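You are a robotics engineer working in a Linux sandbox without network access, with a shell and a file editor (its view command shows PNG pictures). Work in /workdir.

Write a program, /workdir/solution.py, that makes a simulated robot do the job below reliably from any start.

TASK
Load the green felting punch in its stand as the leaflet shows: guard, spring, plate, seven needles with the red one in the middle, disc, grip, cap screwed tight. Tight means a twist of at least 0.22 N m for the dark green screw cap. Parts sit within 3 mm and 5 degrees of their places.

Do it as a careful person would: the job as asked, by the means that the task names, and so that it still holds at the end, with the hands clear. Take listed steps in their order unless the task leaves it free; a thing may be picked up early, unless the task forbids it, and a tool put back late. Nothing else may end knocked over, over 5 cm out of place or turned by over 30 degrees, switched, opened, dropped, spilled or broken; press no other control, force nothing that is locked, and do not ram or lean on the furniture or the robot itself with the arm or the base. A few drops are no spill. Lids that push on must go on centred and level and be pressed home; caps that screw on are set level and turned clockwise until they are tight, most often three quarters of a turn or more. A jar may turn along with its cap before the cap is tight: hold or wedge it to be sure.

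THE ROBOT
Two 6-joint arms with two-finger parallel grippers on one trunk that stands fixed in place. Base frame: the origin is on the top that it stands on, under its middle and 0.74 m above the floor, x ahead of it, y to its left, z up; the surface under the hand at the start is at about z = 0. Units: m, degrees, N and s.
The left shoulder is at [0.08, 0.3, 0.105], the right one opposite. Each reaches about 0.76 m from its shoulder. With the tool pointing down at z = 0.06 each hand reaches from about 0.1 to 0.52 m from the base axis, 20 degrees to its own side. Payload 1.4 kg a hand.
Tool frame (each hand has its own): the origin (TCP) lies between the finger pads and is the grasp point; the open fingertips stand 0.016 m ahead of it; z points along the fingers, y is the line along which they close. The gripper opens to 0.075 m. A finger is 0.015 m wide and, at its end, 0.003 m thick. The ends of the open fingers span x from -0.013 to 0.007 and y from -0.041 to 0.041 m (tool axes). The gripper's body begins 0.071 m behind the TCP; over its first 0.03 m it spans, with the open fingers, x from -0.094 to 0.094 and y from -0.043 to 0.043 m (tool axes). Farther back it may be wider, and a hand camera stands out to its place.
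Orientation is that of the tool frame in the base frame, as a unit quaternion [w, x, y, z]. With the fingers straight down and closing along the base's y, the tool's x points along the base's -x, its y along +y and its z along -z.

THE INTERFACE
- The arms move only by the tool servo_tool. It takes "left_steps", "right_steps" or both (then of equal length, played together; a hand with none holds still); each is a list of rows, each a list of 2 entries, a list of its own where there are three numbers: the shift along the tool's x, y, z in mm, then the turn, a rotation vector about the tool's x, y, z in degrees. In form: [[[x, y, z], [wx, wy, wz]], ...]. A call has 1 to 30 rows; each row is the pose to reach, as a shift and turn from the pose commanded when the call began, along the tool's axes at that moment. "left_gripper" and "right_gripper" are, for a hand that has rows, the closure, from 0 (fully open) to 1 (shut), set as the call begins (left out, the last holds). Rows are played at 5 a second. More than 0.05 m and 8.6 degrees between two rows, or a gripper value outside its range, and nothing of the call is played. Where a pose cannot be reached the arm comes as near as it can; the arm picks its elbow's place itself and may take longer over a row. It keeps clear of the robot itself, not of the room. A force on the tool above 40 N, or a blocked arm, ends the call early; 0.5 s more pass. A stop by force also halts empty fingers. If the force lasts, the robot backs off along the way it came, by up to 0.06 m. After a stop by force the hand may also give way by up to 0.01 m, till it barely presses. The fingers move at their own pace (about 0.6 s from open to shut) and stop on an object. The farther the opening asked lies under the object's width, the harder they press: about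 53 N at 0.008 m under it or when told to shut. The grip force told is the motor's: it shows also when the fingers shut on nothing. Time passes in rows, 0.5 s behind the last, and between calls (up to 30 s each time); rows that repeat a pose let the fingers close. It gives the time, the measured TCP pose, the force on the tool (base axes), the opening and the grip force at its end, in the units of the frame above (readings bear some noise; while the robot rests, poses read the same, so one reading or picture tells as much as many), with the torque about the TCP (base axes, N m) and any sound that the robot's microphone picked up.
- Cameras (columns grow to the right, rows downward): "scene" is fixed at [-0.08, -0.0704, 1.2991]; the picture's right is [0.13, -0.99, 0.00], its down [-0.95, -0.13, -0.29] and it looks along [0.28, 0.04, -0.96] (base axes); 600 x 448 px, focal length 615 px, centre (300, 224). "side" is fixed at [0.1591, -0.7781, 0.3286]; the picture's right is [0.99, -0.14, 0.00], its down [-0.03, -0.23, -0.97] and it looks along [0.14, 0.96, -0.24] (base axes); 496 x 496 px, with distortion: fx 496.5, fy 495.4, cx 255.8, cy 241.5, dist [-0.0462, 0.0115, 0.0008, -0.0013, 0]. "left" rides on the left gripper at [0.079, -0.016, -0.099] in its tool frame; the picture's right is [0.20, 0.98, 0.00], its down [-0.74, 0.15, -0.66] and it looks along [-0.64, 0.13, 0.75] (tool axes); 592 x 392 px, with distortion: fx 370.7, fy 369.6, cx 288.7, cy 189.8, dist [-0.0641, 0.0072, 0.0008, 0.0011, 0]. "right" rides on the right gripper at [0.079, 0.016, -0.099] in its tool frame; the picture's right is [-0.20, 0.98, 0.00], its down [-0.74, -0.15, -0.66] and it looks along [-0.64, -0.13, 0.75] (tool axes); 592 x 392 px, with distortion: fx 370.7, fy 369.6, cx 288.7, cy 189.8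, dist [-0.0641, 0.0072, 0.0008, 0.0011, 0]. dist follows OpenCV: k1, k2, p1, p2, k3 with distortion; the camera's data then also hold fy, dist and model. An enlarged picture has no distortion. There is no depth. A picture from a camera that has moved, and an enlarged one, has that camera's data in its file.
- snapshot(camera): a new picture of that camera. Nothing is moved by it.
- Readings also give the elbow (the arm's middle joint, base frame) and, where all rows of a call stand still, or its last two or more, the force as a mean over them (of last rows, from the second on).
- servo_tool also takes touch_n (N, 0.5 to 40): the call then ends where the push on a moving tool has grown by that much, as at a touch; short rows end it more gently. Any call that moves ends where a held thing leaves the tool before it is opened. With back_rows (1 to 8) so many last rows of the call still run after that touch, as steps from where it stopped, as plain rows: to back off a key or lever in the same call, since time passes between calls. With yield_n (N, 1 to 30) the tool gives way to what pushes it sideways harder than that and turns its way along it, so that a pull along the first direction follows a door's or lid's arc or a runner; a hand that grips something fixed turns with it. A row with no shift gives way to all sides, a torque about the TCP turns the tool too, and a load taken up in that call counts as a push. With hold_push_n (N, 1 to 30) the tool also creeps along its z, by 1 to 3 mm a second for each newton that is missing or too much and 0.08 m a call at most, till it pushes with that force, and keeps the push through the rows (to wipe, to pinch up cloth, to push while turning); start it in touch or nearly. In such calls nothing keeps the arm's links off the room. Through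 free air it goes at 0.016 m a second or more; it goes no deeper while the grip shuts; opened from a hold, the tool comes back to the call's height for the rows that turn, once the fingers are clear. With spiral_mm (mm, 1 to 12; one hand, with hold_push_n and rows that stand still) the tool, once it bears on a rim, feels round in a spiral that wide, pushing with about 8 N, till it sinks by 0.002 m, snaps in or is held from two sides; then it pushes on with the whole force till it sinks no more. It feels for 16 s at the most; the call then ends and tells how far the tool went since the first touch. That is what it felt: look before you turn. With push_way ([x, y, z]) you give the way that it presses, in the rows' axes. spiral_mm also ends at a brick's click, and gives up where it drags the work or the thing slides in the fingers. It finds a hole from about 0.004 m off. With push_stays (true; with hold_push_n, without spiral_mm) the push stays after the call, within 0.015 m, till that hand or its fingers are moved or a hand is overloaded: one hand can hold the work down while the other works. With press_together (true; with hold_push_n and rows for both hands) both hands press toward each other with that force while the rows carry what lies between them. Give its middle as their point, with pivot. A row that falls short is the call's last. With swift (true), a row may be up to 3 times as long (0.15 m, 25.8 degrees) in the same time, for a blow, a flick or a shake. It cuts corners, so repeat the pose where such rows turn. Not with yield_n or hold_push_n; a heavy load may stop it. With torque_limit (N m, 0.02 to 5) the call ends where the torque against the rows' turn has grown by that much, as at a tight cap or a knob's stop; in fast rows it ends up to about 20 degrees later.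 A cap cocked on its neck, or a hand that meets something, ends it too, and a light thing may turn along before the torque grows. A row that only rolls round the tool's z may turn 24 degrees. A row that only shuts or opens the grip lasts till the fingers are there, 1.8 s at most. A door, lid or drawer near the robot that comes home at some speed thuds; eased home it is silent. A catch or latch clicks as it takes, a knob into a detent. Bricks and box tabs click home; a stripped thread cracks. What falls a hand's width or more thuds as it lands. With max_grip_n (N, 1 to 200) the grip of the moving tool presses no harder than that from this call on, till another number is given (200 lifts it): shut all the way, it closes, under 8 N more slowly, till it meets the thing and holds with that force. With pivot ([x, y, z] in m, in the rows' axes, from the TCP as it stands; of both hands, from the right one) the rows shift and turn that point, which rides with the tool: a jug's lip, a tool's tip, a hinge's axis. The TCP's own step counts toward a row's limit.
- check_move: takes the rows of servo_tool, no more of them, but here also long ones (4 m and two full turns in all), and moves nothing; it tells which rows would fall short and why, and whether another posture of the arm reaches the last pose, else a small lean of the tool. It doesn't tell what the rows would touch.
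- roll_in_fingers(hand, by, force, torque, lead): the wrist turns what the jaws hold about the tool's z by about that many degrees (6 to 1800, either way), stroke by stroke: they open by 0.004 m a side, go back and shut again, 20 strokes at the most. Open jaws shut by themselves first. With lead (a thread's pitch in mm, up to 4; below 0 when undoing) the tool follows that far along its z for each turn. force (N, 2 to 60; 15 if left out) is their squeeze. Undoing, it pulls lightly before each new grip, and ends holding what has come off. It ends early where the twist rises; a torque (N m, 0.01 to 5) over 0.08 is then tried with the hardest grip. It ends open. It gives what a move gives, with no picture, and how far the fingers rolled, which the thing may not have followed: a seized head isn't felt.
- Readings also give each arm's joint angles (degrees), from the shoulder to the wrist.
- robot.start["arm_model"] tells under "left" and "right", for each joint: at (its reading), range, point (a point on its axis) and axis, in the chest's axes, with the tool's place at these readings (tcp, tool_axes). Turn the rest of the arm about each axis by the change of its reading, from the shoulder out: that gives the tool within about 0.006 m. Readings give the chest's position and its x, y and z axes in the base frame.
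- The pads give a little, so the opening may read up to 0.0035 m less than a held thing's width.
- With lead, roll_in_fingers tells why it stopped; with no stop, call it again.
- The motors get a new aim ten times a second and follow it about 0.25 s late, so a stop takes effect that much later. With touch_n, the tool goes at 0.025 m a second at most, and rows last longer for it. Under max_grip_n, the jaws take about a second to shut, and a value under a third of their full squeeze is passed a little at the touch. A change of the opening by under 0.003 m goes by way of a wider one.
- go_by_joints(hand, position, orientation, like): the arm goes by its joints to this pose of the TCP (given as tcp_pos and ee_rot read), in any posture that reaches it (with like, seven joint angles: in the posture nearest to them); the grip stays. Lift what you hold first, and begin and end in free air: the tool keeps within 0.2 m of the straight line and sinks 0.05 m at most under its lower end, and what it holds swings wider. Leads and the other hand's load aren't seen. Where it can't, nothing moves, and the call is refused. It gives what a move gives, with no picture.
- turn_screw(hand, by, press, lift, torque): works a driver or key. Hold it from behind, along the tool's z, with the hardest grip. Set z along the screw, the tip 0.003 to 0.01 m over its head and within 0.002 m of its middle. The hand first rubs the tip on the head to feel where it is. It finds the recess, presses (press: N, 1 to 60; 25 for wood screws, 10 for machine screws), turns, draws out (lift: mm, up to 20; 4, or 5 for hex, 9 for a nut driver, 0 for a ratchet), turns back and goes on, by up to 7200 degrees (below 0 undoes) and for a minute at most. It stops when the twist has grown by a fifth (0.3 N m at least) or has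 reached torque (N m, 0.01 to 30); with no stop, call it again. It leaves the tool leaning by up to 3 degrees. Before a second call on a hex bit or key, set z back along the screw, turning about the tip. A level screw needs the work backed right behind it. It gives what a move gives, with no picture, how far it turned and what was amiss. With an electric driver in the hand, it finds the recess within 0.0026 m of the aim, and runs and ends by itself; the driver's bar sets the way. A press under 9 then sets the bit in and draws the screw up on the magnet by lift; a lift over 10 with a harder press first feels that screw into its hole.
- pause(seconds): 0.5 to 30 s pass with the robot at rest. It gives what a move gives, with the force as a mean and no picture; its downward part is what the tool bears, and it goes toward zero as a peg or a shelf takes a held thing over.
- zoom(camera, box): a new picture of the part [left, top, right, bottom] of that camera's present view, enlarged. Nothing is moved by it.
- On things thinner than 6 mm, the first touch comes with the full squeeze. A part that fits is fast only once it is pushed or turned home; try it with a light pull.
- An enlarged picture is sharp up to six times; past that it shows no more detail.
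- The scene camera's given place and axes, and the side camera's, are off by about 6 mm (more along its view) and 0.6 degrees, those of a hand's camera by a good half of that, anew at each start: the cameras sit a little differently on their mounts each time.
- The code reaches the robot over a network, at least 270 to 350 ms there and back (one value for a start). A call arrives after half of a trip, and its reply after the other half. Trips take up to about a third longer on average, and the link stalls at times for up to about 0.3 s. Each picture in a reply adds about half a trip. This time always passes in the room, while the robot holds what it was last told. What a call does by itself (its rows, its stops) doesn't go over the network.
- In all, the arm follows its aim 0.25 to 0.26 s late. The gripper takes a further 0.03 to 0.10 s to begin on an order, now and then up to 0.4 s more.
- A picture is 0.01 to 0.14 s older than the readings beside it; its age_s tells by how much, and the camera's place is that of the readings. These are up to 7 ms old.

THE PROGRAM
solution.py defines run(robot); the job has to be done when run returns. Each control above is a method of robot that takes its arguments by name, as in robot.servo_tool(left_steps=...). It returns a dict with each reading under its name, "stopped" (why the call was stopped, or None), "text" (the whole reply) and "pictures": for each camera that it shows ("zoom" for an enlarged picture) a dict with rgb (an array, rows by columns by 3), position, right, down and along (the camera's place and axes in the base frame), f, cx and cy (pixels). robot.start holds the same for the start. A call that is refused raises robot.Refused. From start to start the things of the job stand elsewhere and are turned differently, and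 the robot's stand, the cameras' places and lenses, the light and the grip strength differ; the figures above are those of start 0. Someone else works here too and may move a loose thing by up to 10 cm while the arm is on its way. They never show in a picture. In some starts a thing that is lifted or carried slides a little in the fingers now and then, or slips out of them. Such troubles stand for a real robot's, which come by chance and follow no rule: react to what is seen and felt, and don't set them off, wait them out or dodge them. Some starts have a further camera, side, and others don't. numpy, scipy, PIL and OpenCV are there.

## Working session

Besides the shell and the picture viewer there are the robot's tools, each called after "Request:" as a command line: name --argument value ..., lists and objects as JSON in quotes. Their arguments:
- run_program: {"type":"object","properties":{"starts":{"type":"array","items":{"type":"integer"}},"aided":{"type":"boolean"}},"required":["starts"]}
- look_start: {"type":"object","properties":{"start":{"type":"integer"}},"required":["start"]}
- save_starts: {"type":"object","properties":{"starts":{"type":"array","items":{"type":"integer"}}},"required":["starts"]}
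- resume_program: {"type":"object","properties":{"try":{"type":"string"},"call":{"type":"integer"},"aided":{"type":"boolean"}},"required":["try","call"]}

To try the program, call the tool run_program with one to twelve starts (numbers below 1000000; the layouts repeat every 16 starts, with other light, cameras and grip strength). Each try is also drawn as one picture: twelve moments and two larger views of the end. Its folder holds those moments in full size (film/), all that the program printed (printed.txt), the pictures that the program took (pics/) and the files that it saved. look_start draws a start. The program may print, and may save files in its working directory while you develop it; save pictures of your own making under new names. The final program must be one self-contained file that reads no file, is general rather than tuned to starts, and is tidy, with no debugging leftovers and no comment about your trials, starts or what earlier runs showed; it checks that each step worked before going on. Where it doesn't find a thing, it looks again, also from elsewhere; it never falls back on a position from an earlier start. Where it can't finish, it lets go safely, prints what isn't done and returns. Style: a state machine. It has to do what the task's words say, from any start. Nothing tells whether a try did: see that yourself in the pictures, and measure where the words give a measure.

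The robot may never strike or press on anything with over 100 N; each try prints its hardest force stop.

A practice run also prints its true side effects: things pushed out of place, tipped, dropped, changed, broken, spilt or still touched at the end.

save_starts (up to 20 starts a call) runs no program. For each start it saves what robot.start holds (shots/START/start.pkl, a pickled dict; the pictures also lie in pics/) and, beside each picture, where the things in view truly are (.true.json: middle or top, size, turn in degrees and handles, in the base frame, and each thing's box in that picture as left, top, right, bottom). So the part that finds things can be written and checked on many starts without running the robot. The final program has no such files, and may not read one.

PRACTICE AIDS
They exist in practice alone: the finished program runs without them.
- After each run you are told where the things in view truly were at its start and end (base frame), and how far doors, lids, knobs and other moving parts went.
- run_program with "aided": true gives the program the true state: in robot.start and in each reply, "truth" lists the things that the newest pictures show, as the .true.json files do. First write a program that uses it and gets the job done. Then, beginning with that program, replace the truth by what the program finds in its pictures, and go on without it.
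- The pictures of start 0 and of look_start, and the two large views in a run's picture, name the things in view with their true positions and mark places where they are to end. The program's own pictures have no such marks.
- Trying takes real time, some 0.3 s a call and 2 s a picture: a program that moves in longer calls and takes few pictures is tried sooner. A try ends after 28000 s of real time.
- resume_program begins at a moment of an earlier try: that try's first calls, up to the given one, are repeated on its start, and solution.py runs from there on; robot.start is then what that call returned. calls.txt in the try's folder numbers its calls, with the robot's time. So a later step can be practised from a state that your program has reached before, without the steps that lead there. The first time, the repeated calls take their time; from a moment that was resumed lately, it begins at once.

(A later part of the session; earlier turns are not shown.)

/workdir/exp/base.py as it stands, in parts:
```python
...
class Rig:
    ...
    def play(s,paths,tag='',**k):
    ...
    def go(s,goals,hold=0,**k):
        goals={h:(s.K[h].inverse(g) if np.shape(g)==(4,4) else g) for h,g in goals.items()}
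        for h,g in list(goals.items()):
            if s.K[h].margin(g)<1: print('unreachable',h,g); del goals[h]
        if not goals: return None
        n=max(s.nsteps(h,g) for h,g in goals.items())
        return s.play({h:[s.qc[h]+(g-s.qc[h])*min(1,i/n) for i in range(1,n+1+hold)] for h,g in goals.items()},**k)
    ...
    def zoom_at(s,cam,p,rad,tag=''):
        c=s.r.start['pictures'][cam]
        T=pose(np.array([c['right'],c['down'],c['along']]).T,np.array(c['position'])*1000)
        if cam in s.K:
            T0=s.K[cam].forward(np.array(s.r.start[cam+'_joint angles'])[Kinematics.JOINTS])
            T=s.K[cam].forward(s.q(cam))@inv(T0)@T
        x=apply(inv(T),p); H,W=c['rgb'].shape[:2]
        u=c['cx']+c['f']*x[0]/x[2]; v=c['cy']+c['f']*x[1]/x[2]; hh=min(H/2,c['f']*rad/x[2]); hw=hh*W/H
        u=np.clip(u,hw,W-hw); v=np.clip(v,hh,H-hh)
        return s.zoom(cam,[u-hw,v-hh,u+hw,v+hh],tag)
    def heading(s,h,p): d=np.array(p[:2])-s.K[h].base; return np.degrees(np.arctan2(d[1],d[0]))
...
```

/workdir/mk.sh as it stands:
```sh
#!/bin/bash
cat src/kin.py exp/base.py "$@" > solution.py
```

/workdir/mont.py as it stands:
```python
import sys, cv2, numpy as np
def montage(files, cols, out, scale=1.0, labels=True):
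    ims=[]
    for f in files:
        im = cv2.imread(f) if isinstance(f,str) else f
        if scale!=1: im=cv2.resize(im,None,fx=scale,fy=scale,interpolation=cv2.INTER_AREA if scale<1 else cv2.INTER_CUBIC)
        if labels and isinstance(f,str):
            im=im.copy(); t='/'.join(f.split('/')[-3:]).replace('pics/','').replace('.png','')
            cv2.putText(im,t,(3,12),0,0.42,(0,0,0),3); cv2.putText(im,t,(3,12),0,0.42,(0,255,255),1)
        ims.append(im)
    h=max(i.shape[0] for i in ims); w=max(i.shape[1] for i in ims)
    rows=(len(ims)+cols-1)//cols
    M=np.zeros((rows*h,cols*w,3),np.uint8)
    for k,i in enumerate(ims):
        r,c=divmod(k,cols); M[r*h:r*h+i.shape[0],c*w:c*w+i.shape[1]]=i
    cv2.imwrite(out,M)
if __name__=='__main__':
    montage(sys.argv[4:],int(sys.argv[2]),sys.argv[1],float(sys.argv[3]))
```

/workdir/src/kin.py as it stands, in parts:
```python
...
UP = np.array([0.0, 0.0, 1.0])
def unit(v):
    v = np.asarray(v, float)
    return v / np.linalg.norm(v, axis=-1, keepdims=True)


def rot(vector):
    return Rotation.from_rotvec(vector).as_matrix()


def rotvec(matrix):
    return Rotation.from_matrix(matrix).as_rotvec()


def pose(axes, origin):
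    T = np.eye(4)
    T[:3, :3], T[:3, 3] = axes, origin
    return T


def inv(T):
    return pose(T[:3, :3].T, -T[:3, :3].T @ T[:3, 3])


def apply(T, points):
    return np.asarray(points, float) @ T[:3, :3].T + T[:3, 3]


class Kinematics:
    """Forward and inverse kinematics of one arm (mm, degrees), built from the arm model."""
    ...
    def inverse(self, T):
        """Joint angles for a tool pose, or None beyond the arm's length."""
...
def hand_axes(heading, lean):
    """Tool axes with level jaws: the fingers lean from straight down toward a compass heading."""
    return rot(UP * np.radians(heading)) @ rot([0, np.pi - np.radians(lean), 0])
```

View /workdir/v/a.png

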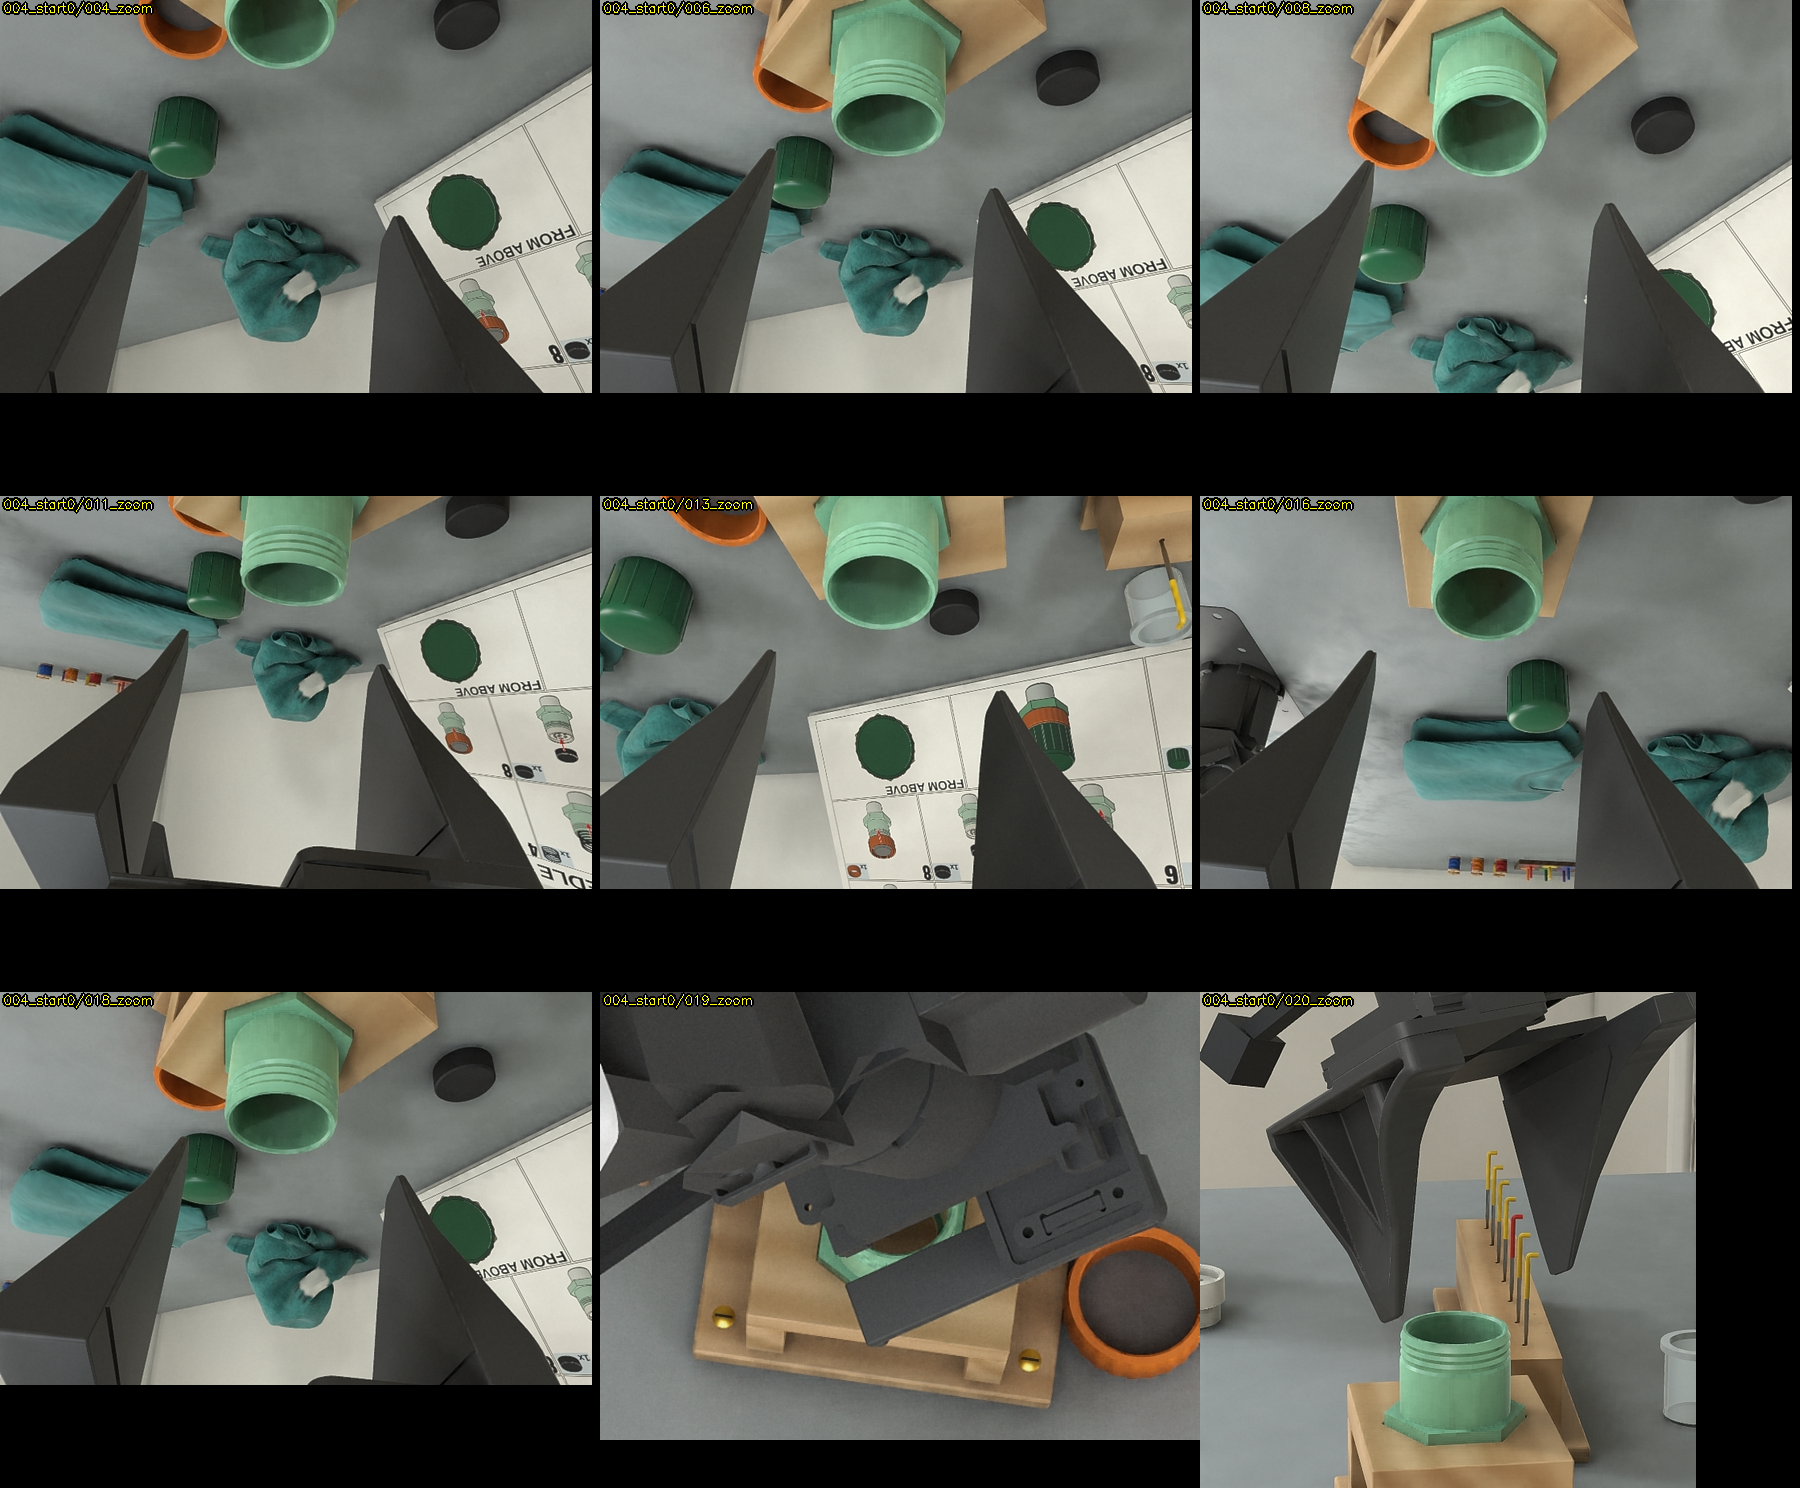

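```bash
cd /workdir; cat > exp/e3.py <<'EOF'
def main(g,robot):
    B=np.array([265,-80,92.])
    T={t['name']:np.array(t['centre'])*1000 for t in robot.start['truth']}
    home={h:g.K[h].inverse(pose(hand_axes(s*10,30),[300,s*340,250])) for h,s in (('left',1),('right',-1))}
    g.go(home)
    for n,h in [('white needle plate','left'),('guard spring','left'),('clear guard tube','right'),('black pressure disc','right'),('orange grip ring','right'),('dark green screw cap','right'),('green punch barrel','right')]:
        g.zoom_at('scene',T[n],60,n)
    for n,h in [('white needle plate','left'),('guard spring','left'),('yellow topped needle','left'),('clear guard tube','right'),('black pressure disc','right'),('orange grip ring','right'),('dark green screw cap','right'),('green punch barrel','right')]:
        p=T[n]; hd=g.heading(h,p)
        if n=='clear guard tube': g.go({'left':home['left']})
        g.go({h:pose(hand_axes(hd,25),[p[0],p[1],190])})
        for lean,dz in ((0,55),(35,55)):
            if n=='green punch barrel' and lean==0: lean=-8
            if 'topped' in n: dz=70
            if g.go({h:pose(hand_axes(hd,lean),p+[0,0,dz])},hold=2): g.zoom_at(h,p+([0,0,20] if 'topped' in n else 0),38,n)
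        g.go({h:pose(hand_axes(hd,25),[p[0],p[1],190])})
    g.go(home,hold=3)
    q0={h:g.qc[h].copy() for h in home}
    s=np.array([1,1,1,1,1,1.]); band=np.array([.4,.7,.75,.7,.6,.55])
    for A in (1.0,0.5):
      for k in range(8):
        d=[0,0,0,0.05,0.1,0.15,0.2,0][k]
        g.play({h:[q0[h]+d-s*(band+A)]*2+[q0[h]+d+s*band]*3 for h in home},tag=f'rep {A} {d}')
    for k in range(8):
        d=[0,0,0,0.05,0.1,0.15,0.2,0][k]
        g.play({h:[q0[h]+d+s*band*a for a in (2.5,-2.5,2.2,-2.0,1.8,-1.7,1.6,-1.5,1.4,-1.3,1.2,-1.1,1,0)] for h in home},tag=f'dith {d}')
EOF
./mk.sh exp/e3.py
```

```text
(no output)
```

Request:
run_program --starts '[5]' --aided true

```text
start 5: the program crashed; ended at 111 s after 75 calls; force stops 0; side effects: none; picture: runs/005_start5/film.png
truly, at the start (base frame, m): clear guard tube middle [0.396, -0.073, 0.018], turned 10.0 degrees; guard spring middle [0.232, 0.099, 0.012], turned -87.0 degrees; white needle plate middle [0.228, 0.226, 0.013], turned 178.0 degrees; yellow topped needle middle [0.358, 0.024, 0.047], turned 4.0 degrees; yellow topped needle middle [0.361, -0.006, 0.047], turned 4.0 degrees; yellow topped needle middle [0.347, 0.174, 0.047], turned 4.0 degrees; yellow topped needle middle [0.349, 0.144, 0.047], turned 4.0 degrees; yellow topped needle middle [0.351, 0.114, 0.047], turned 4.0 degrees; black pressure disc middle [0.25, -0.192, 0.007], turned -113.0 degrees; orange grip ring middle [0.173, -0.169, 0.01], turned -146.0 degrees; dark green screw cap middle [0.099, -0.081, 0.022], turned 102.0 degrees; folded teal t-shirt middle [0.293, -0.424, 0.03], turned -89.0 degrees; folded teal t-shirt middle [0.299, -0.419, 0.01], turned -91.0 degrees; mended teal t-shirt middle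 [0.549, -0.417, 0.033], its own corners (two of the hem, then the upper outer ends) [[0.451, -0.443, 0.002], [0.542, -0.455, 0.002], [0.622, -0.484, 0.003], [0.508, -0.348, 0.003]], the middle of its top edge [0.651, -0.383, 0.009], 22% lying open; beech needle rack middle [0.352, 0.084, 0.023], turned -86.0 degrees; green punch barrel middle [0.265, -0.08, 0.07], turned -90.0 degrees
truly, at the end (base frame, m): clear guard tube middle [0.396, -0.073, 0.018], turned 10.0 degrees; guard spring middle [0.232, 0.099, 0.012], turned -87.0 degrees; white needle plate middle [0.228, 0.226, 0.013], turned 178.0 degrees; red topped needle middle [0.356, 0.054, 0.047], turned 4.0 degrees; yellow topped needle middle [0.358, 0.024, 0.047], turned 4.0 degrees; yellow topped needle middle [0.361, -0.006, 0.047], turned 4.0 degrees; yellow topped needle middle [0.347, 0.174, 0.047], turned 4.0 degrees; yellow topped needle middle [0.349, 0.144, 0.047], turned 4.0 degrees; yellow topped needle middle [0.351, 0.114, 0.047], turned 4.0 degrees; yellow topped needle middle [0.354, 0.084, 0.047], turned 4.0 degrees; black pressure disc middle [0.25, -0.192, 0.007], turned -113.0 degrees; orange grip ring middle [0.173, -0.169, 0.01], turned -146.0 degrees; dark green screw cap middle [0.099, -0.081, 0.022], turned 102.0 degrees; folded teal t-shirt middle [0.293, -0.424, 0.03], turned -89.0 degrees; folded teal t-shirt middle [0.299, -0.419, 0.01], turned -91.0 degrees; green punch barrel middle [0.265, -0.08, 0.07], turned -90.0 degrees
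wall 22:19:08
!! None ["left hand out of reach, approached as far as the arm can: row 3 (row 3: the arm would meet the robot's body; short by 0.0 m and 4.0 degrees)"]
!! None ['left hand out of reach, approached as far as the arm can: row 3 (row 3: joint 4 at its end (1 is at the shoulder); short by 0.007 m and 3.0 degrees)']
!! None ["right hand out of reach, approached as far as the arm can: row 3 (row 3: the arm would meet the robot's body; short by 0.001 m and 9.0 degrees)"]
!! None ['right hand out of reach, approached as far as the arm can: row 3 (row 3: joint 4 at its end (1 is at the shoulder); short by 0.013 m and 8.0 degrees)']
real 140.0965883731842
Traceback (most recent call last):
  File "solution.py", line 166, in run
    try: main(Rig(robot),robot)
         ~~~~^^^^^^^^^^^^^^^^^^
  File "solution.py", line 194, in main
    g.play({h:[q0[h]+d+s*band*a for a in (2.5,-2.5,2.2,-2.0,1.8,-1.7,1.6,-1.5,1.4,-1.3,1.2,-1.1,1,0)] for h in home},tag=f'dith {d}')
    ~~~~~~^^^^^^^^^^^^^^^^^^^^^^^^^^^^^^^^^^^^^^^^^^^^^^^^^^^^^^^^^^^^^^^^^^^^^^^^^^^^^^^^^^^^^^^^^^^^^^^^^^^^^^^^^^^^^^^^^^^^^^^^^^^
  File "solution.py", line 131, in play
    r=s.r.servo_tool(**{h+'_steps':s.rows(h,p) for h,p in paths.items()},**k)
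Refused: row 2 steps farther than a row can; nothing moved
```

```bash
cd /workdir; cat > t5.py <<'EOF'
import pickle,sys; sys.path.insert(0,'src')
from kin import *
from mont import montage
np.set_printoptions(precision=2,suppress=True,linewidth=190)
L=pickle.load(open('runs/005_start5/log.pkl','rb'))
for e in L:
    if e['kind']=='move' and e['tag']:
        r=e['r']; print(e['tag'],*[f"{e['qc'][h]-np.array(r[h+'_joint angles'])[Kinematics.JOINTS]} {np.array(r[h+'_tcp_pos'])*1000}" for h in ('left','right')])
P=[e for e in L if e['kind']=='pic' and e['cam']!='scene']
montage([np.ascontiguousarray(e['pic']['rgb'][::-1,::-1,::-1][:,70:520]) for e in P],4,'v/a.png')
EOF
python3 t5.py
```

```text
rep 1.0 0 [ -6.24 -12.48  10.27  -4.55  -4.87  -3.98] [332.6 325.9 237.6] [-8.54 -2.87  0.75  2.77 -5.37 -6.08] [ 320.2 -314.7  239. ]
rep 1.0 0 [ -6.24 -12.08   9.57  -4.05  -4.97  -4.18] [332.  325.8 236.4] [-8.44 -3.07  0.85  2.97 -5.37 -6.18] [ 321.8 -314.9  238.5]
rep 1.0 0 [ -6.14 -12.08   9.47  -3.95  -4.87  -3.98] [332.2 326.3 236. ] [-8.44 -3.27  1.25  2.67 -5.37 -6.08] [ 321.9 -315.2  239.6]
rep 1.0 0.05 [ -6.09 -11.93   9.42  -4.1   -4.92  -4.03] [331.2 326.1 235.7] [-8.39 -2.72  0.5   3.12 -5.32 -6.03] [ 320.5 -315.1  238.4]
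rep 1.0 0.1 [ -6.34 -12.28   9.77  -4.25  -5.17  -4.58] [331.8 325.2 235.5] [-8.34 -2.97  0.75  3.07 -5.27 -6.08] [ 321.7 -315.   237.9]
rep 1.0 0.15 [ -5.89 -12.03   9.82  -4.3   -5.02  -3.63] [331.1 327.8 236.3] [-8.09 -3.22  0.8   3.02 -5.22 -5.93] [ 322.  -315.7  236.6]
rep 1.0 0.2 [ -5.84 -12.38   9.87  -4.05  -4.97  -3.78] [332.8 327.6 234.9] [-8.04 -2.87  0.35  3.37 -5.17 -5.68] [ 321.1 -315.8  235.5]
rep 1.0 0 [ -5.84 -12.28   9.77  -4.45  -5.17  -3.58] [331.3 329.1 236.5] [-8.34 -3.17  0.65  3.17 -5.37 -5.78] [ 322.4 -315.9  237.8]
rep 0.5 0 [ -5.94 -11.98   9.87  -4.35  -5.17  -3.58] [331.4 328.2 238.3] [-8.34 -2.87  0.65  2.97 -5.37 -5.98] [ 320.8 -315.8  239. ]
rep 0.5 0 [ -5.94 -12.18  10.07  -4.35  -5.17  -3.98] [331.9 327.9 237.9] [-8.34 -2.77  0.75  2.87 -5.37 -6.18] [ 320.4 -315.3  239.5]
rep 0.5 0 [ -5.94 -12.68  10.57  -4.65  -5.17  -3.68] [333.1 328.3 238.4] [-8.34 -3.17  0.75  2.87 -5.37 -5.88] [ 321.3 -315.5  237.9]
rep 0.5 0.05 [ -5.99 -12.13   9.92  -4.4   -5.12  -3.83] [331.5 327.7 237.1] [-8.29 -2.72  0.6   3.12 -5.32 -5.83] [ 320.7 -315.7  238.7]
rep 0.5 0.1 [ -5.94 -12.28  10.27  -4.75  -5.07  -4.08] [330.9 327.4 237.5] [-8.24 -2.77  0.55  3.07 -5.27 -5.68] [ 320.6 -316.   237.7]
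rep 0.5 0.15 [ -5.89 -12.23   9.72  -4.4   -5.02  -4.13] [330.8 327.3 234.6] [-8.19 -2.42  0.2   3.32 -5.22 -5.73] [ 319.6 -315.7  236.6]
rep 0.5 0.2 [ -5.84 -12.18   9.67  -4.25  -4.97  -3.98] [330.9 327.2 234.5] [-8.14 -2.77  0.35  2.97 -5.17 -5.48] [ 319.1 -316.1  235.9]
rep 0.5 0 [ -6.04 -12.08   9.77  -4.15  -5.07  -3.68] [332.3 327.8 237.5] [-8.34 -2.97  0.65  2.97 -5.37 -5.78] [ 321.3 -315.7  238.6]
```

View /workdir/v/a.png

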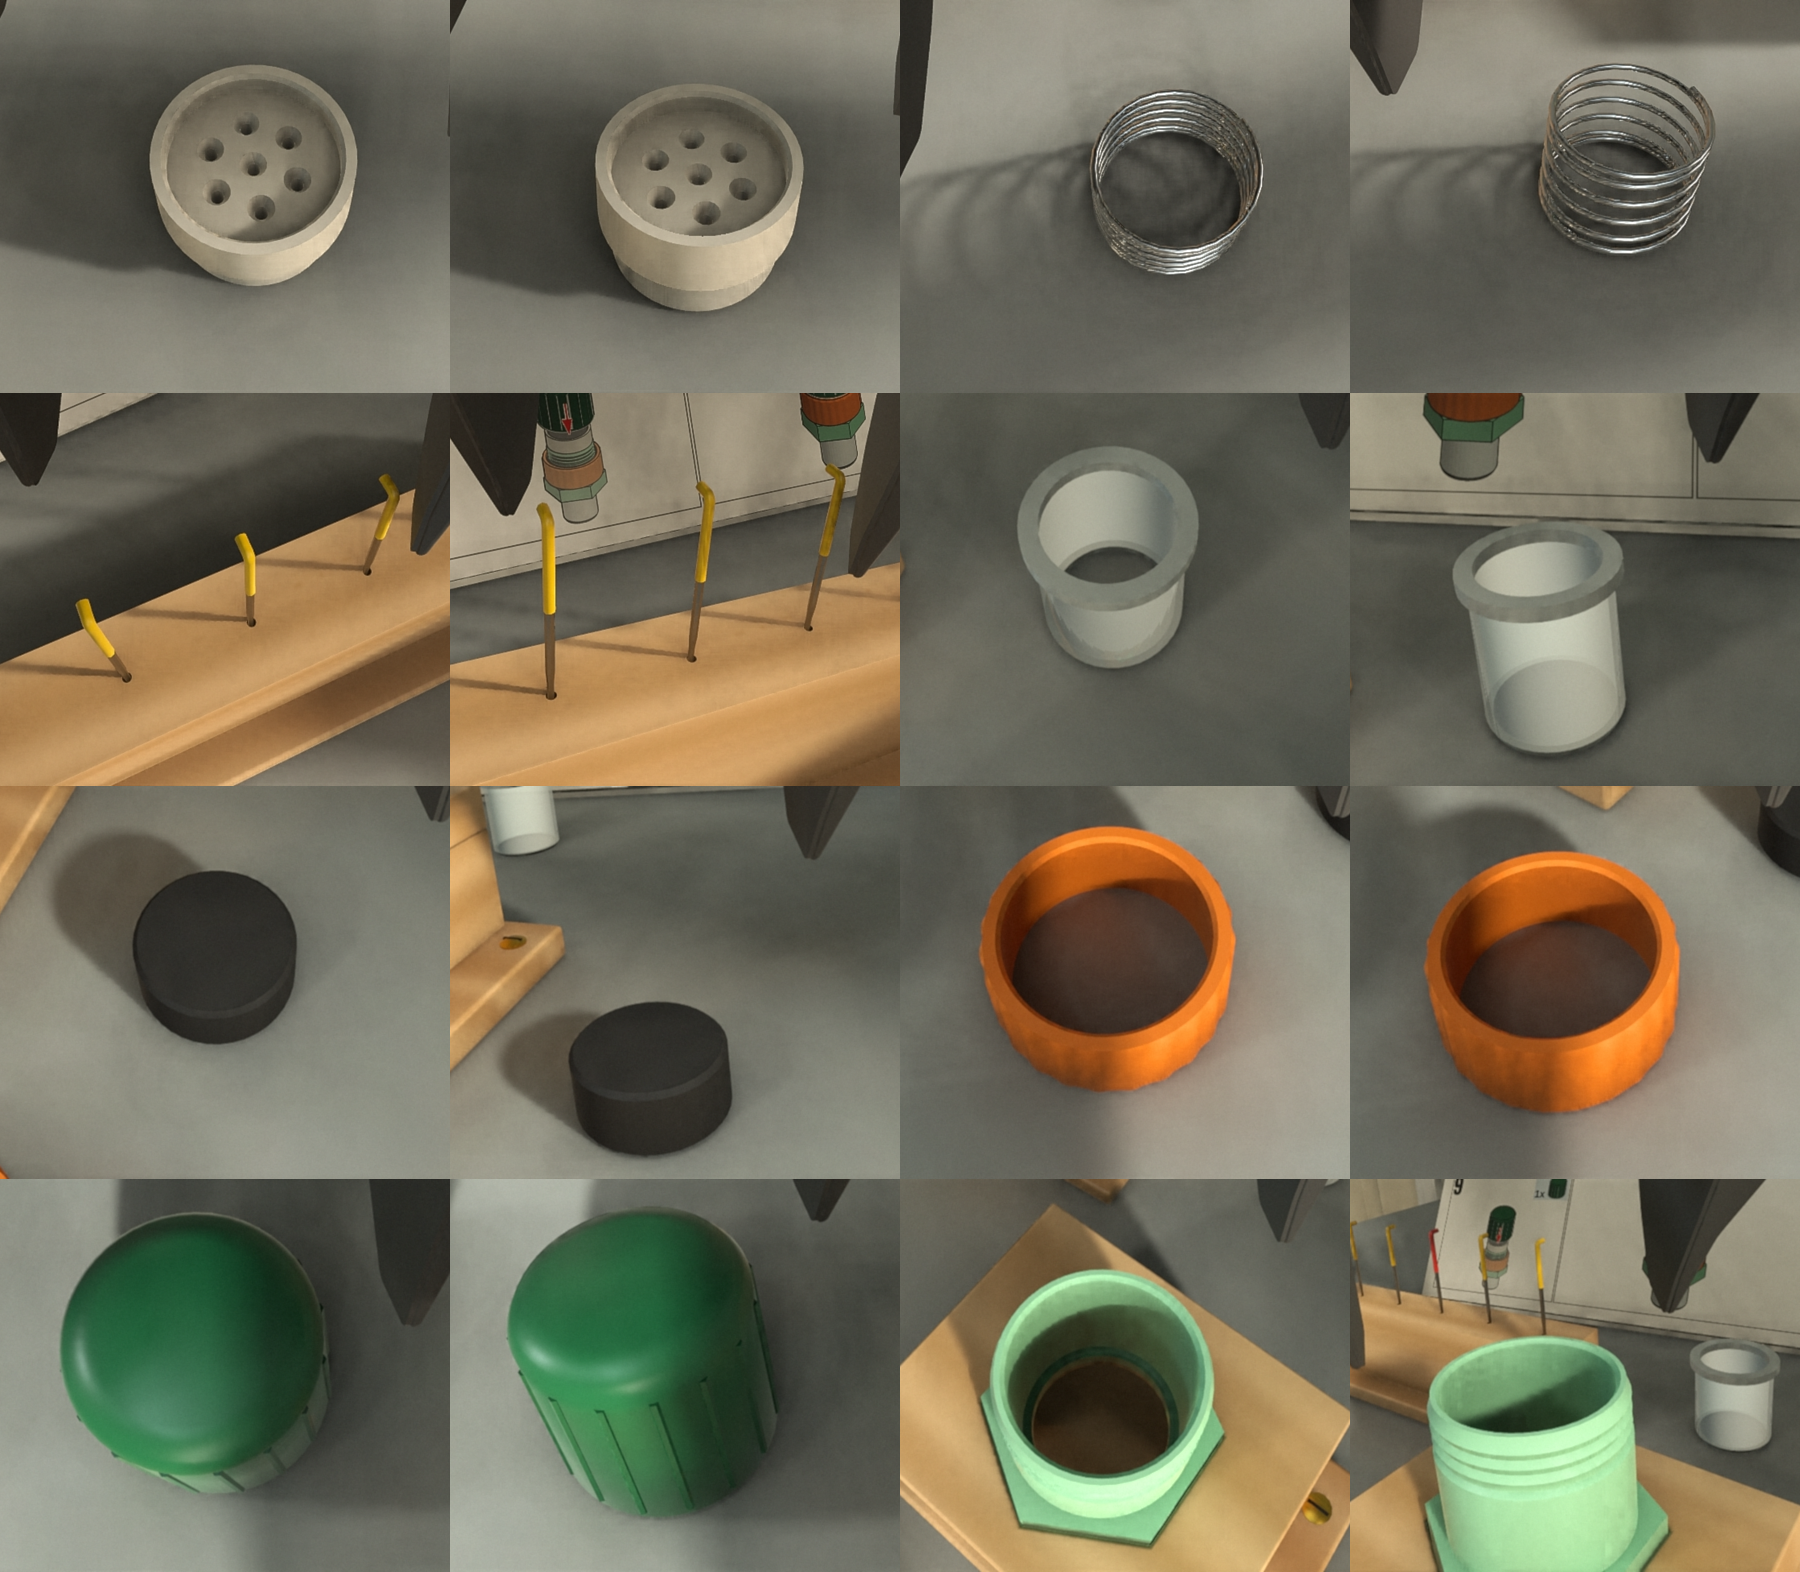

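```bash
cd /workdir; cat > src/vis.py <<'EOF'


class View:
    """One undistorted picture and the pose of its camera (columns: right, down, along)."""

    def __init__(self, picture):
        axes = np.array([picture["right"], picture["down"], picture["along"]]).T
        self.T = pose(Rotation.from_matrix(axes).as_matrix(), np.array(picture["position"]) * 1000)
        self.f = float(picture["f"])
        self.centre = np.array([picture["cx"], picture["cy"]]) - 0.5
        self.rgb = np.asarray(picture["rgb"], np.uint8)
        self.size = np.array(self.rgb.shape[1::-1])
        self.smooth = cv2.GaussianBlur(self.rgb.astype(np.float32), (0, 0), 0.7)

    @property
    def eye(self):
        return self.T[:3, 3]

    def project(self, points):
        p = (np.asarray(points, float) - self.eye) @ self.T[:3, :3]
        return self.centre + self.f * p[..., :2] / np.maximum(p[..., 2:], 1.0)

    def rays(self, pixels):
        xy = (np.asarray(pixels, float) - self.centre) / self.f
        return unit(np.concatenate([xy, np.ones_like(xy[..., :1])], -1) @ self.T[:3, :3].T)

    def on_level(self, pixels, height):
        rays = self.rays(pixels)
        return self.eye + rays * ((height - self.eye[2]) / rays[..., 2:])

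    def pixels_per_mm(self, point):
        return self.f / max((point - self.eye) @ self.T[:3, 2], 1.0)

    def shows(self, pixels, border=2):
        return ((pixels >= border) & (pixels <= self.size - 1 - border)).all(-1)

    def sample(self, pixels, image=None):
        image = self.smooth if image is None else image
        pixels = np.asarray(pixels, np.float32)
        grid = pixels.reshape(len(pixels), -1, 2)
        values = cv2.remap(image, grid, None, cv2.INTER_LINEAR, borderMode=cv2.BORDER_REPLICATE)
        return values.reshape(pixels.shape[:-1] + image.shape[2:])


def edge_field(image, blur):
    """Edge direction at each pixel as a doubled-angle vector, near unit length on clear edges."""
    gx = cv2.Sobel(image, cv2.CV_32F, 1, 0, scale=0.125)
    gy = cv2.Sobel(image, cv2.CV_32F, 0, 1, scale=0.125)
    xx, yy, xy = (gx * gx).mean(2), (gy * gy).mean(2), (gx * gy).mean(2)
    floor = max(4 * float(np.percentile(xx + yy, 35)), 0.6)
    return cv2.GaussianBlur(np.dstack([xx - yy, 2 * xy]) / (xx + yy + floor)[..., None], (0, 0), blur)


def circle(radius, height, count=72, centre=(0.0, 0.0)):
    a = np.arange(count) * 2 * np.pi / count
    points = np.c_[centre[0] + radius * np.cos(a), centre[1] + radius * np.sin(a), np.full(count, height)]
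    return points, np.c_[-np.sin(a), np.cos(a), np.zeros(count)]


def line(a, b, count):
    a, b = np.asarray(a, float), np.asarray(b, float)
    return a + np.outer((np.arange(count) + 0.5) / count, b - a), np.tile(unit(b - a), (count, 1))


def join(curves):
    return np.vstack([c[0] for c in curves]), np.vstack([c[1] for c in curves])


class Turned:
    """A solid of revolution: its section, its sharp edges and the walls that give a silhouette."""

    CELL = 0.1

    def __init__(self, section, edges, walls):
        section = np.array(section, float)
        self.radius, self.low, self.high = section[:, 0].max(), section[:, 1].min(), section[:, 1].max()
        cells = np.round((section - [0, self.low]) / self.CELL).astype(np.int32) + [0, 1]
        self.solid = np.zeros((cells[:, 1].max() + 2, cells[:, 0].max() + 2), np.uint8)
        cv2.fillPoly(self.solid, [cells], 1)
        self.edges = join(edges)
        self.walls = join([line(*wall) for wall in walls])

    def contains(self, points):
        r = np.minimum(np.hypot(points[..., 0], points[..., 1]) / self.CELL + 0.5, self.solid.shape[1] - 1)
        z = np.clip((points[..., 2] - self.low) / self.CELL + 1.5, 0, self.solid.shape[0] - 1)
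        return self.solid[z.astype(int), r.astype(int)] > 0

    def outline(self, eye):
        """Points and tangents of the edges and silhouettes, and which of them exist from this eye."""
        (r, z), (dr, dz) = self.walls[0].T, self.walls[1].T
        cosine = (r + dr * (eye[2] - z) / dz) / max(np.hypot(eye[0], eye[1]), 1e-6)
        curves = [self.edges]
        for side in (1, -1):
            a = np.arctan2(eye[1], eye[0]) + side * np.arccos(np.clip(cosine, -1, 1))
            points = np.c_[r * np.cos(a), r * np.sin(a), z]
            normals = np.c_[dz * np.cos(a), dz * np.sin(a), -dr]
            curves.append((points, unit(np.cross(normals, eye - points))))
        real = np.abs(cosine) < 1
        return (*join(curves), np.r_[np.ones(len(self.edges[0]), bool), real, real])


SIGHT = np.r_[np.arange(6.0, 30.0, 1.0), np.arange(30.0, 110.0, 2.0)]
CLOSE_SIGHT = np.arange(1.0, 6.0, 0.5)


def visible_outline(view, shape, T, others=()):
    """Outline points and tangents of a shape (own frame) with a mask of those that the view shows."""
    eye = apply(inv(T), view.eye)
    points, tangents, seen = shape.outline(eye)
    toward = unit(eye - points)[:, None]
    sight = points[:, None] + toward * SIGHT[:, None]
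    seen = seen & ~shape.contains(sight).any(1)
    sharp = len(shape.edges[0])
    seen[:sharp] &= ~shape.contains(points[:sharp, None] + toward[:sharp] * CLOSE_SIGHT[:, None]).any(1)
    for other, place in others:
        seen &= ~other.contains(apply(inv(place) @ T, np.concatenate([points[:, None], sight], 1))).any(1)
    return points, tangents, seen & view.shows(view.project(apply(T, points)))


def in_picture(view, T, points, tangents):
    """Pixels and unit normals of outline points."""
    pixels = view.project(apply(T, points))
    along = view.project(apply(T, points + 0.05 * tangents)) - pixels
    return pixels, unit(along[:, ::-1] * [1, -1] + 1e-12)


def moved(T, step, about):
    """A pose shifted by step[:3] and turned by step[3:] about a point."""
    R = rot(step[3:])
    return pose(R @ T[:3, :3], R @ (T[:3, 3] - about) + about + step[:3])


def nearest_edges(view, pixels, normals, reach):
    """Offset along each normal to the likeliest edge, and how clear that edge is (0 to 1)."""
    offsets = np.arange(-np.ceil(2 * reach) - 2, np.ceil(2 * reach) + 2.1, 0.5)
    across = normals[:, None, ::-1] * [1, -1]
    grid = pixels[:, None] + normals[:, None] * offsets[:, None]
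    strip = [view.sample(grid + across * k) for k in (-2.0, 0.0, 2.0)]
    profile = sum(strip) / 3
    slope = np.sqrt(((profile[:, 2:] - profile[:, :-2]) ** 2).mean(2))
    sideways = np.sqrt(((strip[2] - strip[0])[:, 2:-2] ** 2).mean(2)) / 4
    before, peak, after = slope[:, :-2], slope[:, 1:-1], slope[:, 2:]
    place = offsets[2:-2] + np.clip(0.25 * (before - after) / (before - 2 * peak + after - 1e-6), -0.25, 0.25)
    clear = peak**2 / (peak**2 + 6 * sideways**2 + 1.5) * ((peak >= before) & (peak > after))
    best = np.argmax(clear * peak**0.25 * np.exp(-0.5 * (place / reach) ** 2), 1)
    rows = np.arange(len(pixels))
    return place[rows, best], clear[rows, best]


def fit(views, shape, T, others=(), shift=20.0, tilt=10.0, spin=0.01, reaches=(3.0, 2.0, 1.2, 0.8), prior=None):
    """Lay a shape's outline on the edges in the views.

    shift (mm), tilt and spin (degrees) say how far the pose may stray from the prior.
    Returns the pose and, for each view, the share of the outline that lies on an edge.
    """
    prior = T if prior is None else prior
    middle = [0, 0, (shape.low + shape.high) / 2]
    stiffness = 1 / np.r_[np.broadcast_to(shift, 3), np.radians([tilt, tilt, spin])] ** 2
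    support = [0.0] * len(views)
    for reach in reaches:
        outlines = [visible_outline(view, shape, T, others) for view in views]
        for _ in range(3):
            about, frame = apply(T, middle), np.eye(6)
            frame[3:, 3:] = T[:3, :3]
            stray = np.r_[about - apply(prior, middle), rotvec(T[:3, :3] @ prior[:3, :3].T)]
            H = frame @ np.diag(stiffness) @ frame.T
            g = -H @ stray
            for k, (view, (points, tangents, seen)) in enumerate(zip(views, outlines)):
                if seen.sum() < 12:
                    support[k] = 0.0
                    continue
                pixels, normals = in_picture(view, T, points[seen], tangents[seen])
                offsets, clear = nearest_edges(view, pixels, normals, reach)
                J = edge_jacobian(view, apply(T, points[seen]), normals, about)
                weights = clear / (1 + (offsets / (0.7 * reach)) ** 2) ** 2
                H += J.T @ (J * weights[:, None])
                g += J.T @ (weights * offsets)
                support[k] = float(np.mean(clear * (np.abs(offsets) < 1.0)))
            T = moved(T, np.linalg.solve(H, g), about)
    return T, support


def edge_jacobian(view, points, normals, about):
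    p = (points - view.eye) @ view.T[:3, :3]
    slope = np.c_[normals, -(normals * p[:, :2]).sum(1) / p[:, 2]] * (view.f / p[:, 2:]) @ view.T[:3, :3].T
    return np.c_[slope, np.cross(points - about, slope)]


def slide(field, pixels, normals, span):
    """Match of an outline with an edge field for every shift of up to span pixels."""
    padded = cv2.copyMakeBorder(field, span, span, span, span, cv2.BORDER_CONSTANT, value=0)
    doubled = np.c_[normals[:, 0] ** 2 - normals[:, 1] ** 2, 2 * normals[:, 0] * normals[:, 1]].astype(np.float32)
    cells = np.clip(np.round(pixels).astype(int), 0, np.array(field.shape[1::-1]) - 1)
    low, high = cells.min(0), cells.max(0)
    template = np.zeros((*(high - low + 1)[::-1], 2), np.float32)
    np.add.at(template, (cells[:, 1] - low[1], cells[:, 0] - low[0]), doubled)
    window = padded[low[1]:high[1] + 2 * span + 1, low[0]:high[0] + 2 * span + 1]
    return cv2.matchTemplate(window, template, cv2.TM_CCORR) / len(pixels)


def search(view, shape, T, others=(), span=20.0, depths=(-8, -4, 0, 4, 8), tilts=(0,), spins=(0,), keep=3):
    """The likeliest poses near T, by sliding the outline over the picture (span and depths in mm)."""
    about = apply(T, [0, 0, shape.high])
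    shrink = min(1.0, 2.0 / view.pixels_per_mm(about))
    field = edge_field(cv2.resize(view.smooth, None, fx=shrink, fy=shrink, interpolation=cv2.INTER_AREA), 0.7)
    cells = int(span * view.pixels_per_mm(about) * shrink) + 1
    ray = unit(about - view.eye)
    level = unit(np.cross(ray, T[:3, 2]) + 1e-9)
    found = []
    for nod, roll, spin in itertools.product(tilts, tilts, spins):
        turned = moved(T, np.r_[0, 0, 0, np.radians(level * nod + ray * roll + T[:3, 2] * spin)], about)
        points, tangents, seen = visible_outline(view, shape, turned, others)
        if seen.sum() < 12:
            continue
        for depth in depths:
            trial = moved(turned, np.r_[ray * depth, 0, 0, 0], about)
            pixels, normals = in_picture(view, trial, points[seen], tangents[seen])
            _, score, _, at = cv2.minMaxLoc(slide(field, (pixels + 0.5) * shrink - 0.5, normals, cells))
            new_ray = view.rays(view.project(about) + (np.array(at) - cells) / shrink)
            found.append((score, moved(trial, np.r_[0, 0, 0, np.cross(ray, new_ray)], view.eye)))
    return [trial for _, trial in sorted(found, key=lambda item: -item[0])[:keep]]


def find(view, shape, T, others=(), tilt=10.0, spin=0.01, **where):
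    """Search for a shape near T and fit it. Returns its pose and support."""
    fits = [fit([view], shape, trial, others, tilt=tilt, spin=spin, prior=pose(T[:3, :3], trial[:3, 3]))
            for trial in search(view, shape, T, others, **where)]
    best, support = max(fits, key=lambda item: item[1][0], default=(T, [0.0]))
    return best, support[0]
EOF
sed -i '1i import itertools' src/kin.py
cat > dims.py <<'EOF'
import pickle,sys,time,json,glob
exec(open('src/kin.py').read()); exec(open('src/vis.py').read())
from mont import montage
np.set_printoptions(precision=2,suppress=True,linewidth=190)
def hexagon(af,z,n=10):
    c=circle(af/np.sqrt(3),z,6)[0]; return [line(c[i],c[(i+1)%6],n) for i in range(6)]
def barrel(ro=19.8,ri=18.0,rb=19.8,hz=62,af=46,g0=3,gp=3):
    return Turned([(15,48),(23,48),(23,hz),(rb,hz),(ro,92),(ri,92),(ri-.5,91),(ri-.5,51),(15,51)],[circle(ro,92),circle(ri,92),circle(rb,hz)]+hexagon(af,hz),[((rb,hz),(rb,80),14)])
def plate(ro=19.5,ri=17.3,rs=17.2,hs=12,fz=19,hp=8.5,hr=2.4,rb=16.8,h=25):
    holes=[(0,0)]+list(circle(hp,0,6)[0][:,:2])
    return Turned([(0,0),(rb,0),(rs,1),(rs,hs),(ro,hs),(ro,h),(ri,h),(ri-.3,fz),(0,fz)],[circle(ro,h),circle(ri,h),circle(ro,hs),circle(rb,0)]+[circle(hr,fz,16,c) for c in holes],[((ro,hs),(ro,h),10),((rs,2),(rs,hs),8)])
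def guard(rf=17,ri=13,ro=14.3,hf=32,h=35):
    return Turned([(ri,0),(ro,0),(ro,hf),(rf,hf),(rf,h),(ri,h)],[circle(rf,h),circle(ri,h),circle(rf,hf),circle(ro,0)],[((ro,0),(ro,hf),22)])
def disc(ro=16.5,rt=15.5,hc=13,hb=0.5,h=14):
    return Turned([(0,0),(ro,hb),(ro,hc),(rt,h),(0,h)],[circle(rt,h),circle(ro,hc),circle(ro,hb)],[((ro,1),(ro,13),10)])
def ring(ro=24.7,rt=24.3,ri=21,rc=22,hb=0.3,h=20,hi=1):
    return Turned([(ri,hi),(rc,0),(ro,hb),(ro,h-.5),(rt,h),(rc,h),(ri,h-1)],[circle(rt,h),circle(rc,h),circle(ro,hb),circle(ri,hi)],[((ro,1),(ro,19),12)])
def cap(ro=23.5,rw=23.7,fr=8,fh=8,h=44,hb=0):
    a=np.linspace(0,np.pi/2,9); arc=list(zip(ro-fr+fr*np.cos(a),h-fh+fh*np.sin(a)))
    return Turned([(0,0),(ro,0)]+arc+[(0,h)],[circle(ro,hb)],[((rw,2),(rw,32),16)]+[(p,q,6) for p,q in zip(arc,arc[1:])])
MK={'green punch barrel':barrel,'white needle plate':plate,'clear guard tube':guard,'black pressure disc':disc,'orange grip ring':ring,'dark green screw cap':cap}
def draw(view,items,scale=2,crop=None):
    im=cv2.resize(view.rgb[:,:,::-1],None,fx=scale,fy=scale,interpolation=cv2.INTER_CUBIC); allp=[]
    for sh,T,*o in items:
        p,t,s=visible_outline(view,sh,T,*o); uv=(view.project(apply(T,p[s]))+.5)*scale-.5; allp+=list(uv)
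        for u in uv: cv2.circle(im,tuple(np.round(u*16).astype(int)),14,(255,0,255),-1,cv2.LINE_AA,4)
    if crop:
        c=(np.min(allp,0)+np.max(allp,0))/2; im=cv2.getRectSubPix(im,(crop,crop),tuple(np.round(c)+.5))
    return im
if __name__=='__main__':
    L=pickle.load(open('runs/005_start5/log.pkl','rb'))
    TR={t['name']:t for t in L[0]['r']['truth']}
    ims=[]; S={}
    for e in L:
        if e['kind']=='pic' and e['tag'] in MK:
            n=e['tag']; v=View(e['pic']); sh=MK[n](); t=TR[n]
            T0=pose(rot(UP*np.radians(t['yaw']+(90 if 'barrel' in n else 0))),[t['centre'][0]*1000,t['centre'][1]*1000,0])
            t0=time.time(); sc=e['cam']=='scene'
            T,s=find(v,sh,T0,tilts=(0,) if sc else (-4,0,4),depths=(0,) if sc else (-12,-8,-4,0,4,8,12),spin=20 if n in('green punch barrel','white needle plate') else .01,spins=(0,15,30,45) if 'plate' in n else (0,),span=25)
            print(n,e['cam'],round(s,2),apply(T,[0,0,sh.high])-apply(T0,[0,0,sh.high]),np.degrees(rotvec(T[:3,:3]@T0[:3,:3].T)),round(time.time()-t0,2))
            S.setdefault(n,[]).append((e['cam'],e['pic'],T,T0))
            if not sc: ims.append(draw(v,[(sh,T)],1.8,480)[::-1,::-1])
    montage(ims,4,'v/a.png'); pickle.dump(S,open('S.pkl','wb'))
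EOF
python3 dims.py
```

```text
white needle plate scene 0.64 [ 1.96 -2.67 13.44] [ 0.22 -0.44  1.02] 0.09
clear guard tube scene 0.74 [ 1.24 -0.37 14.45] [ 0.29  0.14 -0.  ] 0.03
black pressure disc scene 0.84 [ 3.86 -1.34  0.39] [-0.34 -0.31  0.  ] 0.02
orange grip ring scene 0.68 [ 2.54 -0.09  7.6 ] [-0.09  0.26  0.  ] 0.03
dark green screw cap scene 0.0 [0. 0. 0.] [0. 0. 0.] 0.01
green punch barrel scene 0.68 [ 3.35 -0.85  4.5 ] [0.76 0.59 0.01] 0.03
white needle plate left 0.63 [ 0.06 -4.63  0.68] [-2.45 -2.29  1.22] 0.75
white needle plate left 0.65 [ 1.07 -4.15  4.06] [-2.14 -2.66  0.18] 0.75
clear guard tube right 0.7 [ 2.58  4.46 -0.37] [-1.12 -1.08  0.  ] 0.22
clear guard tube right 0.68 [2.53 6.41 4.37] [ 0.68 -0.01 -0.  ] 0.23
black pressure disc right 0.78 [ 4.8   3.62 -3.88] [-1.12 -1.51 -0.  ] 0.2
black pressure disc right 0.81 [5.62 6.02 1.51] [ 0.48 -0.35  0.  ] 0.19
orange grip ring right 0.67 [ 2.09  5.82 -1.42] [-0.97 -1.01  0.  ] 0.23
orange grip ring right 0.67 [2.34 7.2  0.02] [-0.54 -0.55  0.  ] 0.22
dark green screw cap right 0.66 [-2.34  2.36  2.63] [ 6.17  1.7  -0.  ] 0.19
dark green screw cap right 0.7 [-2.74  5.45  4.  ] [ 2.2  -0.83 -0.  ] 0.23
green punch barrel right 0.48 [-0.63  5.08 -3.44] [-0.77  0.97 -1.63] 0.22
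green punch barrel right 0.43 [0.51 8.47 2.04] [-0.2   1.63 -0.69] 0.21
```

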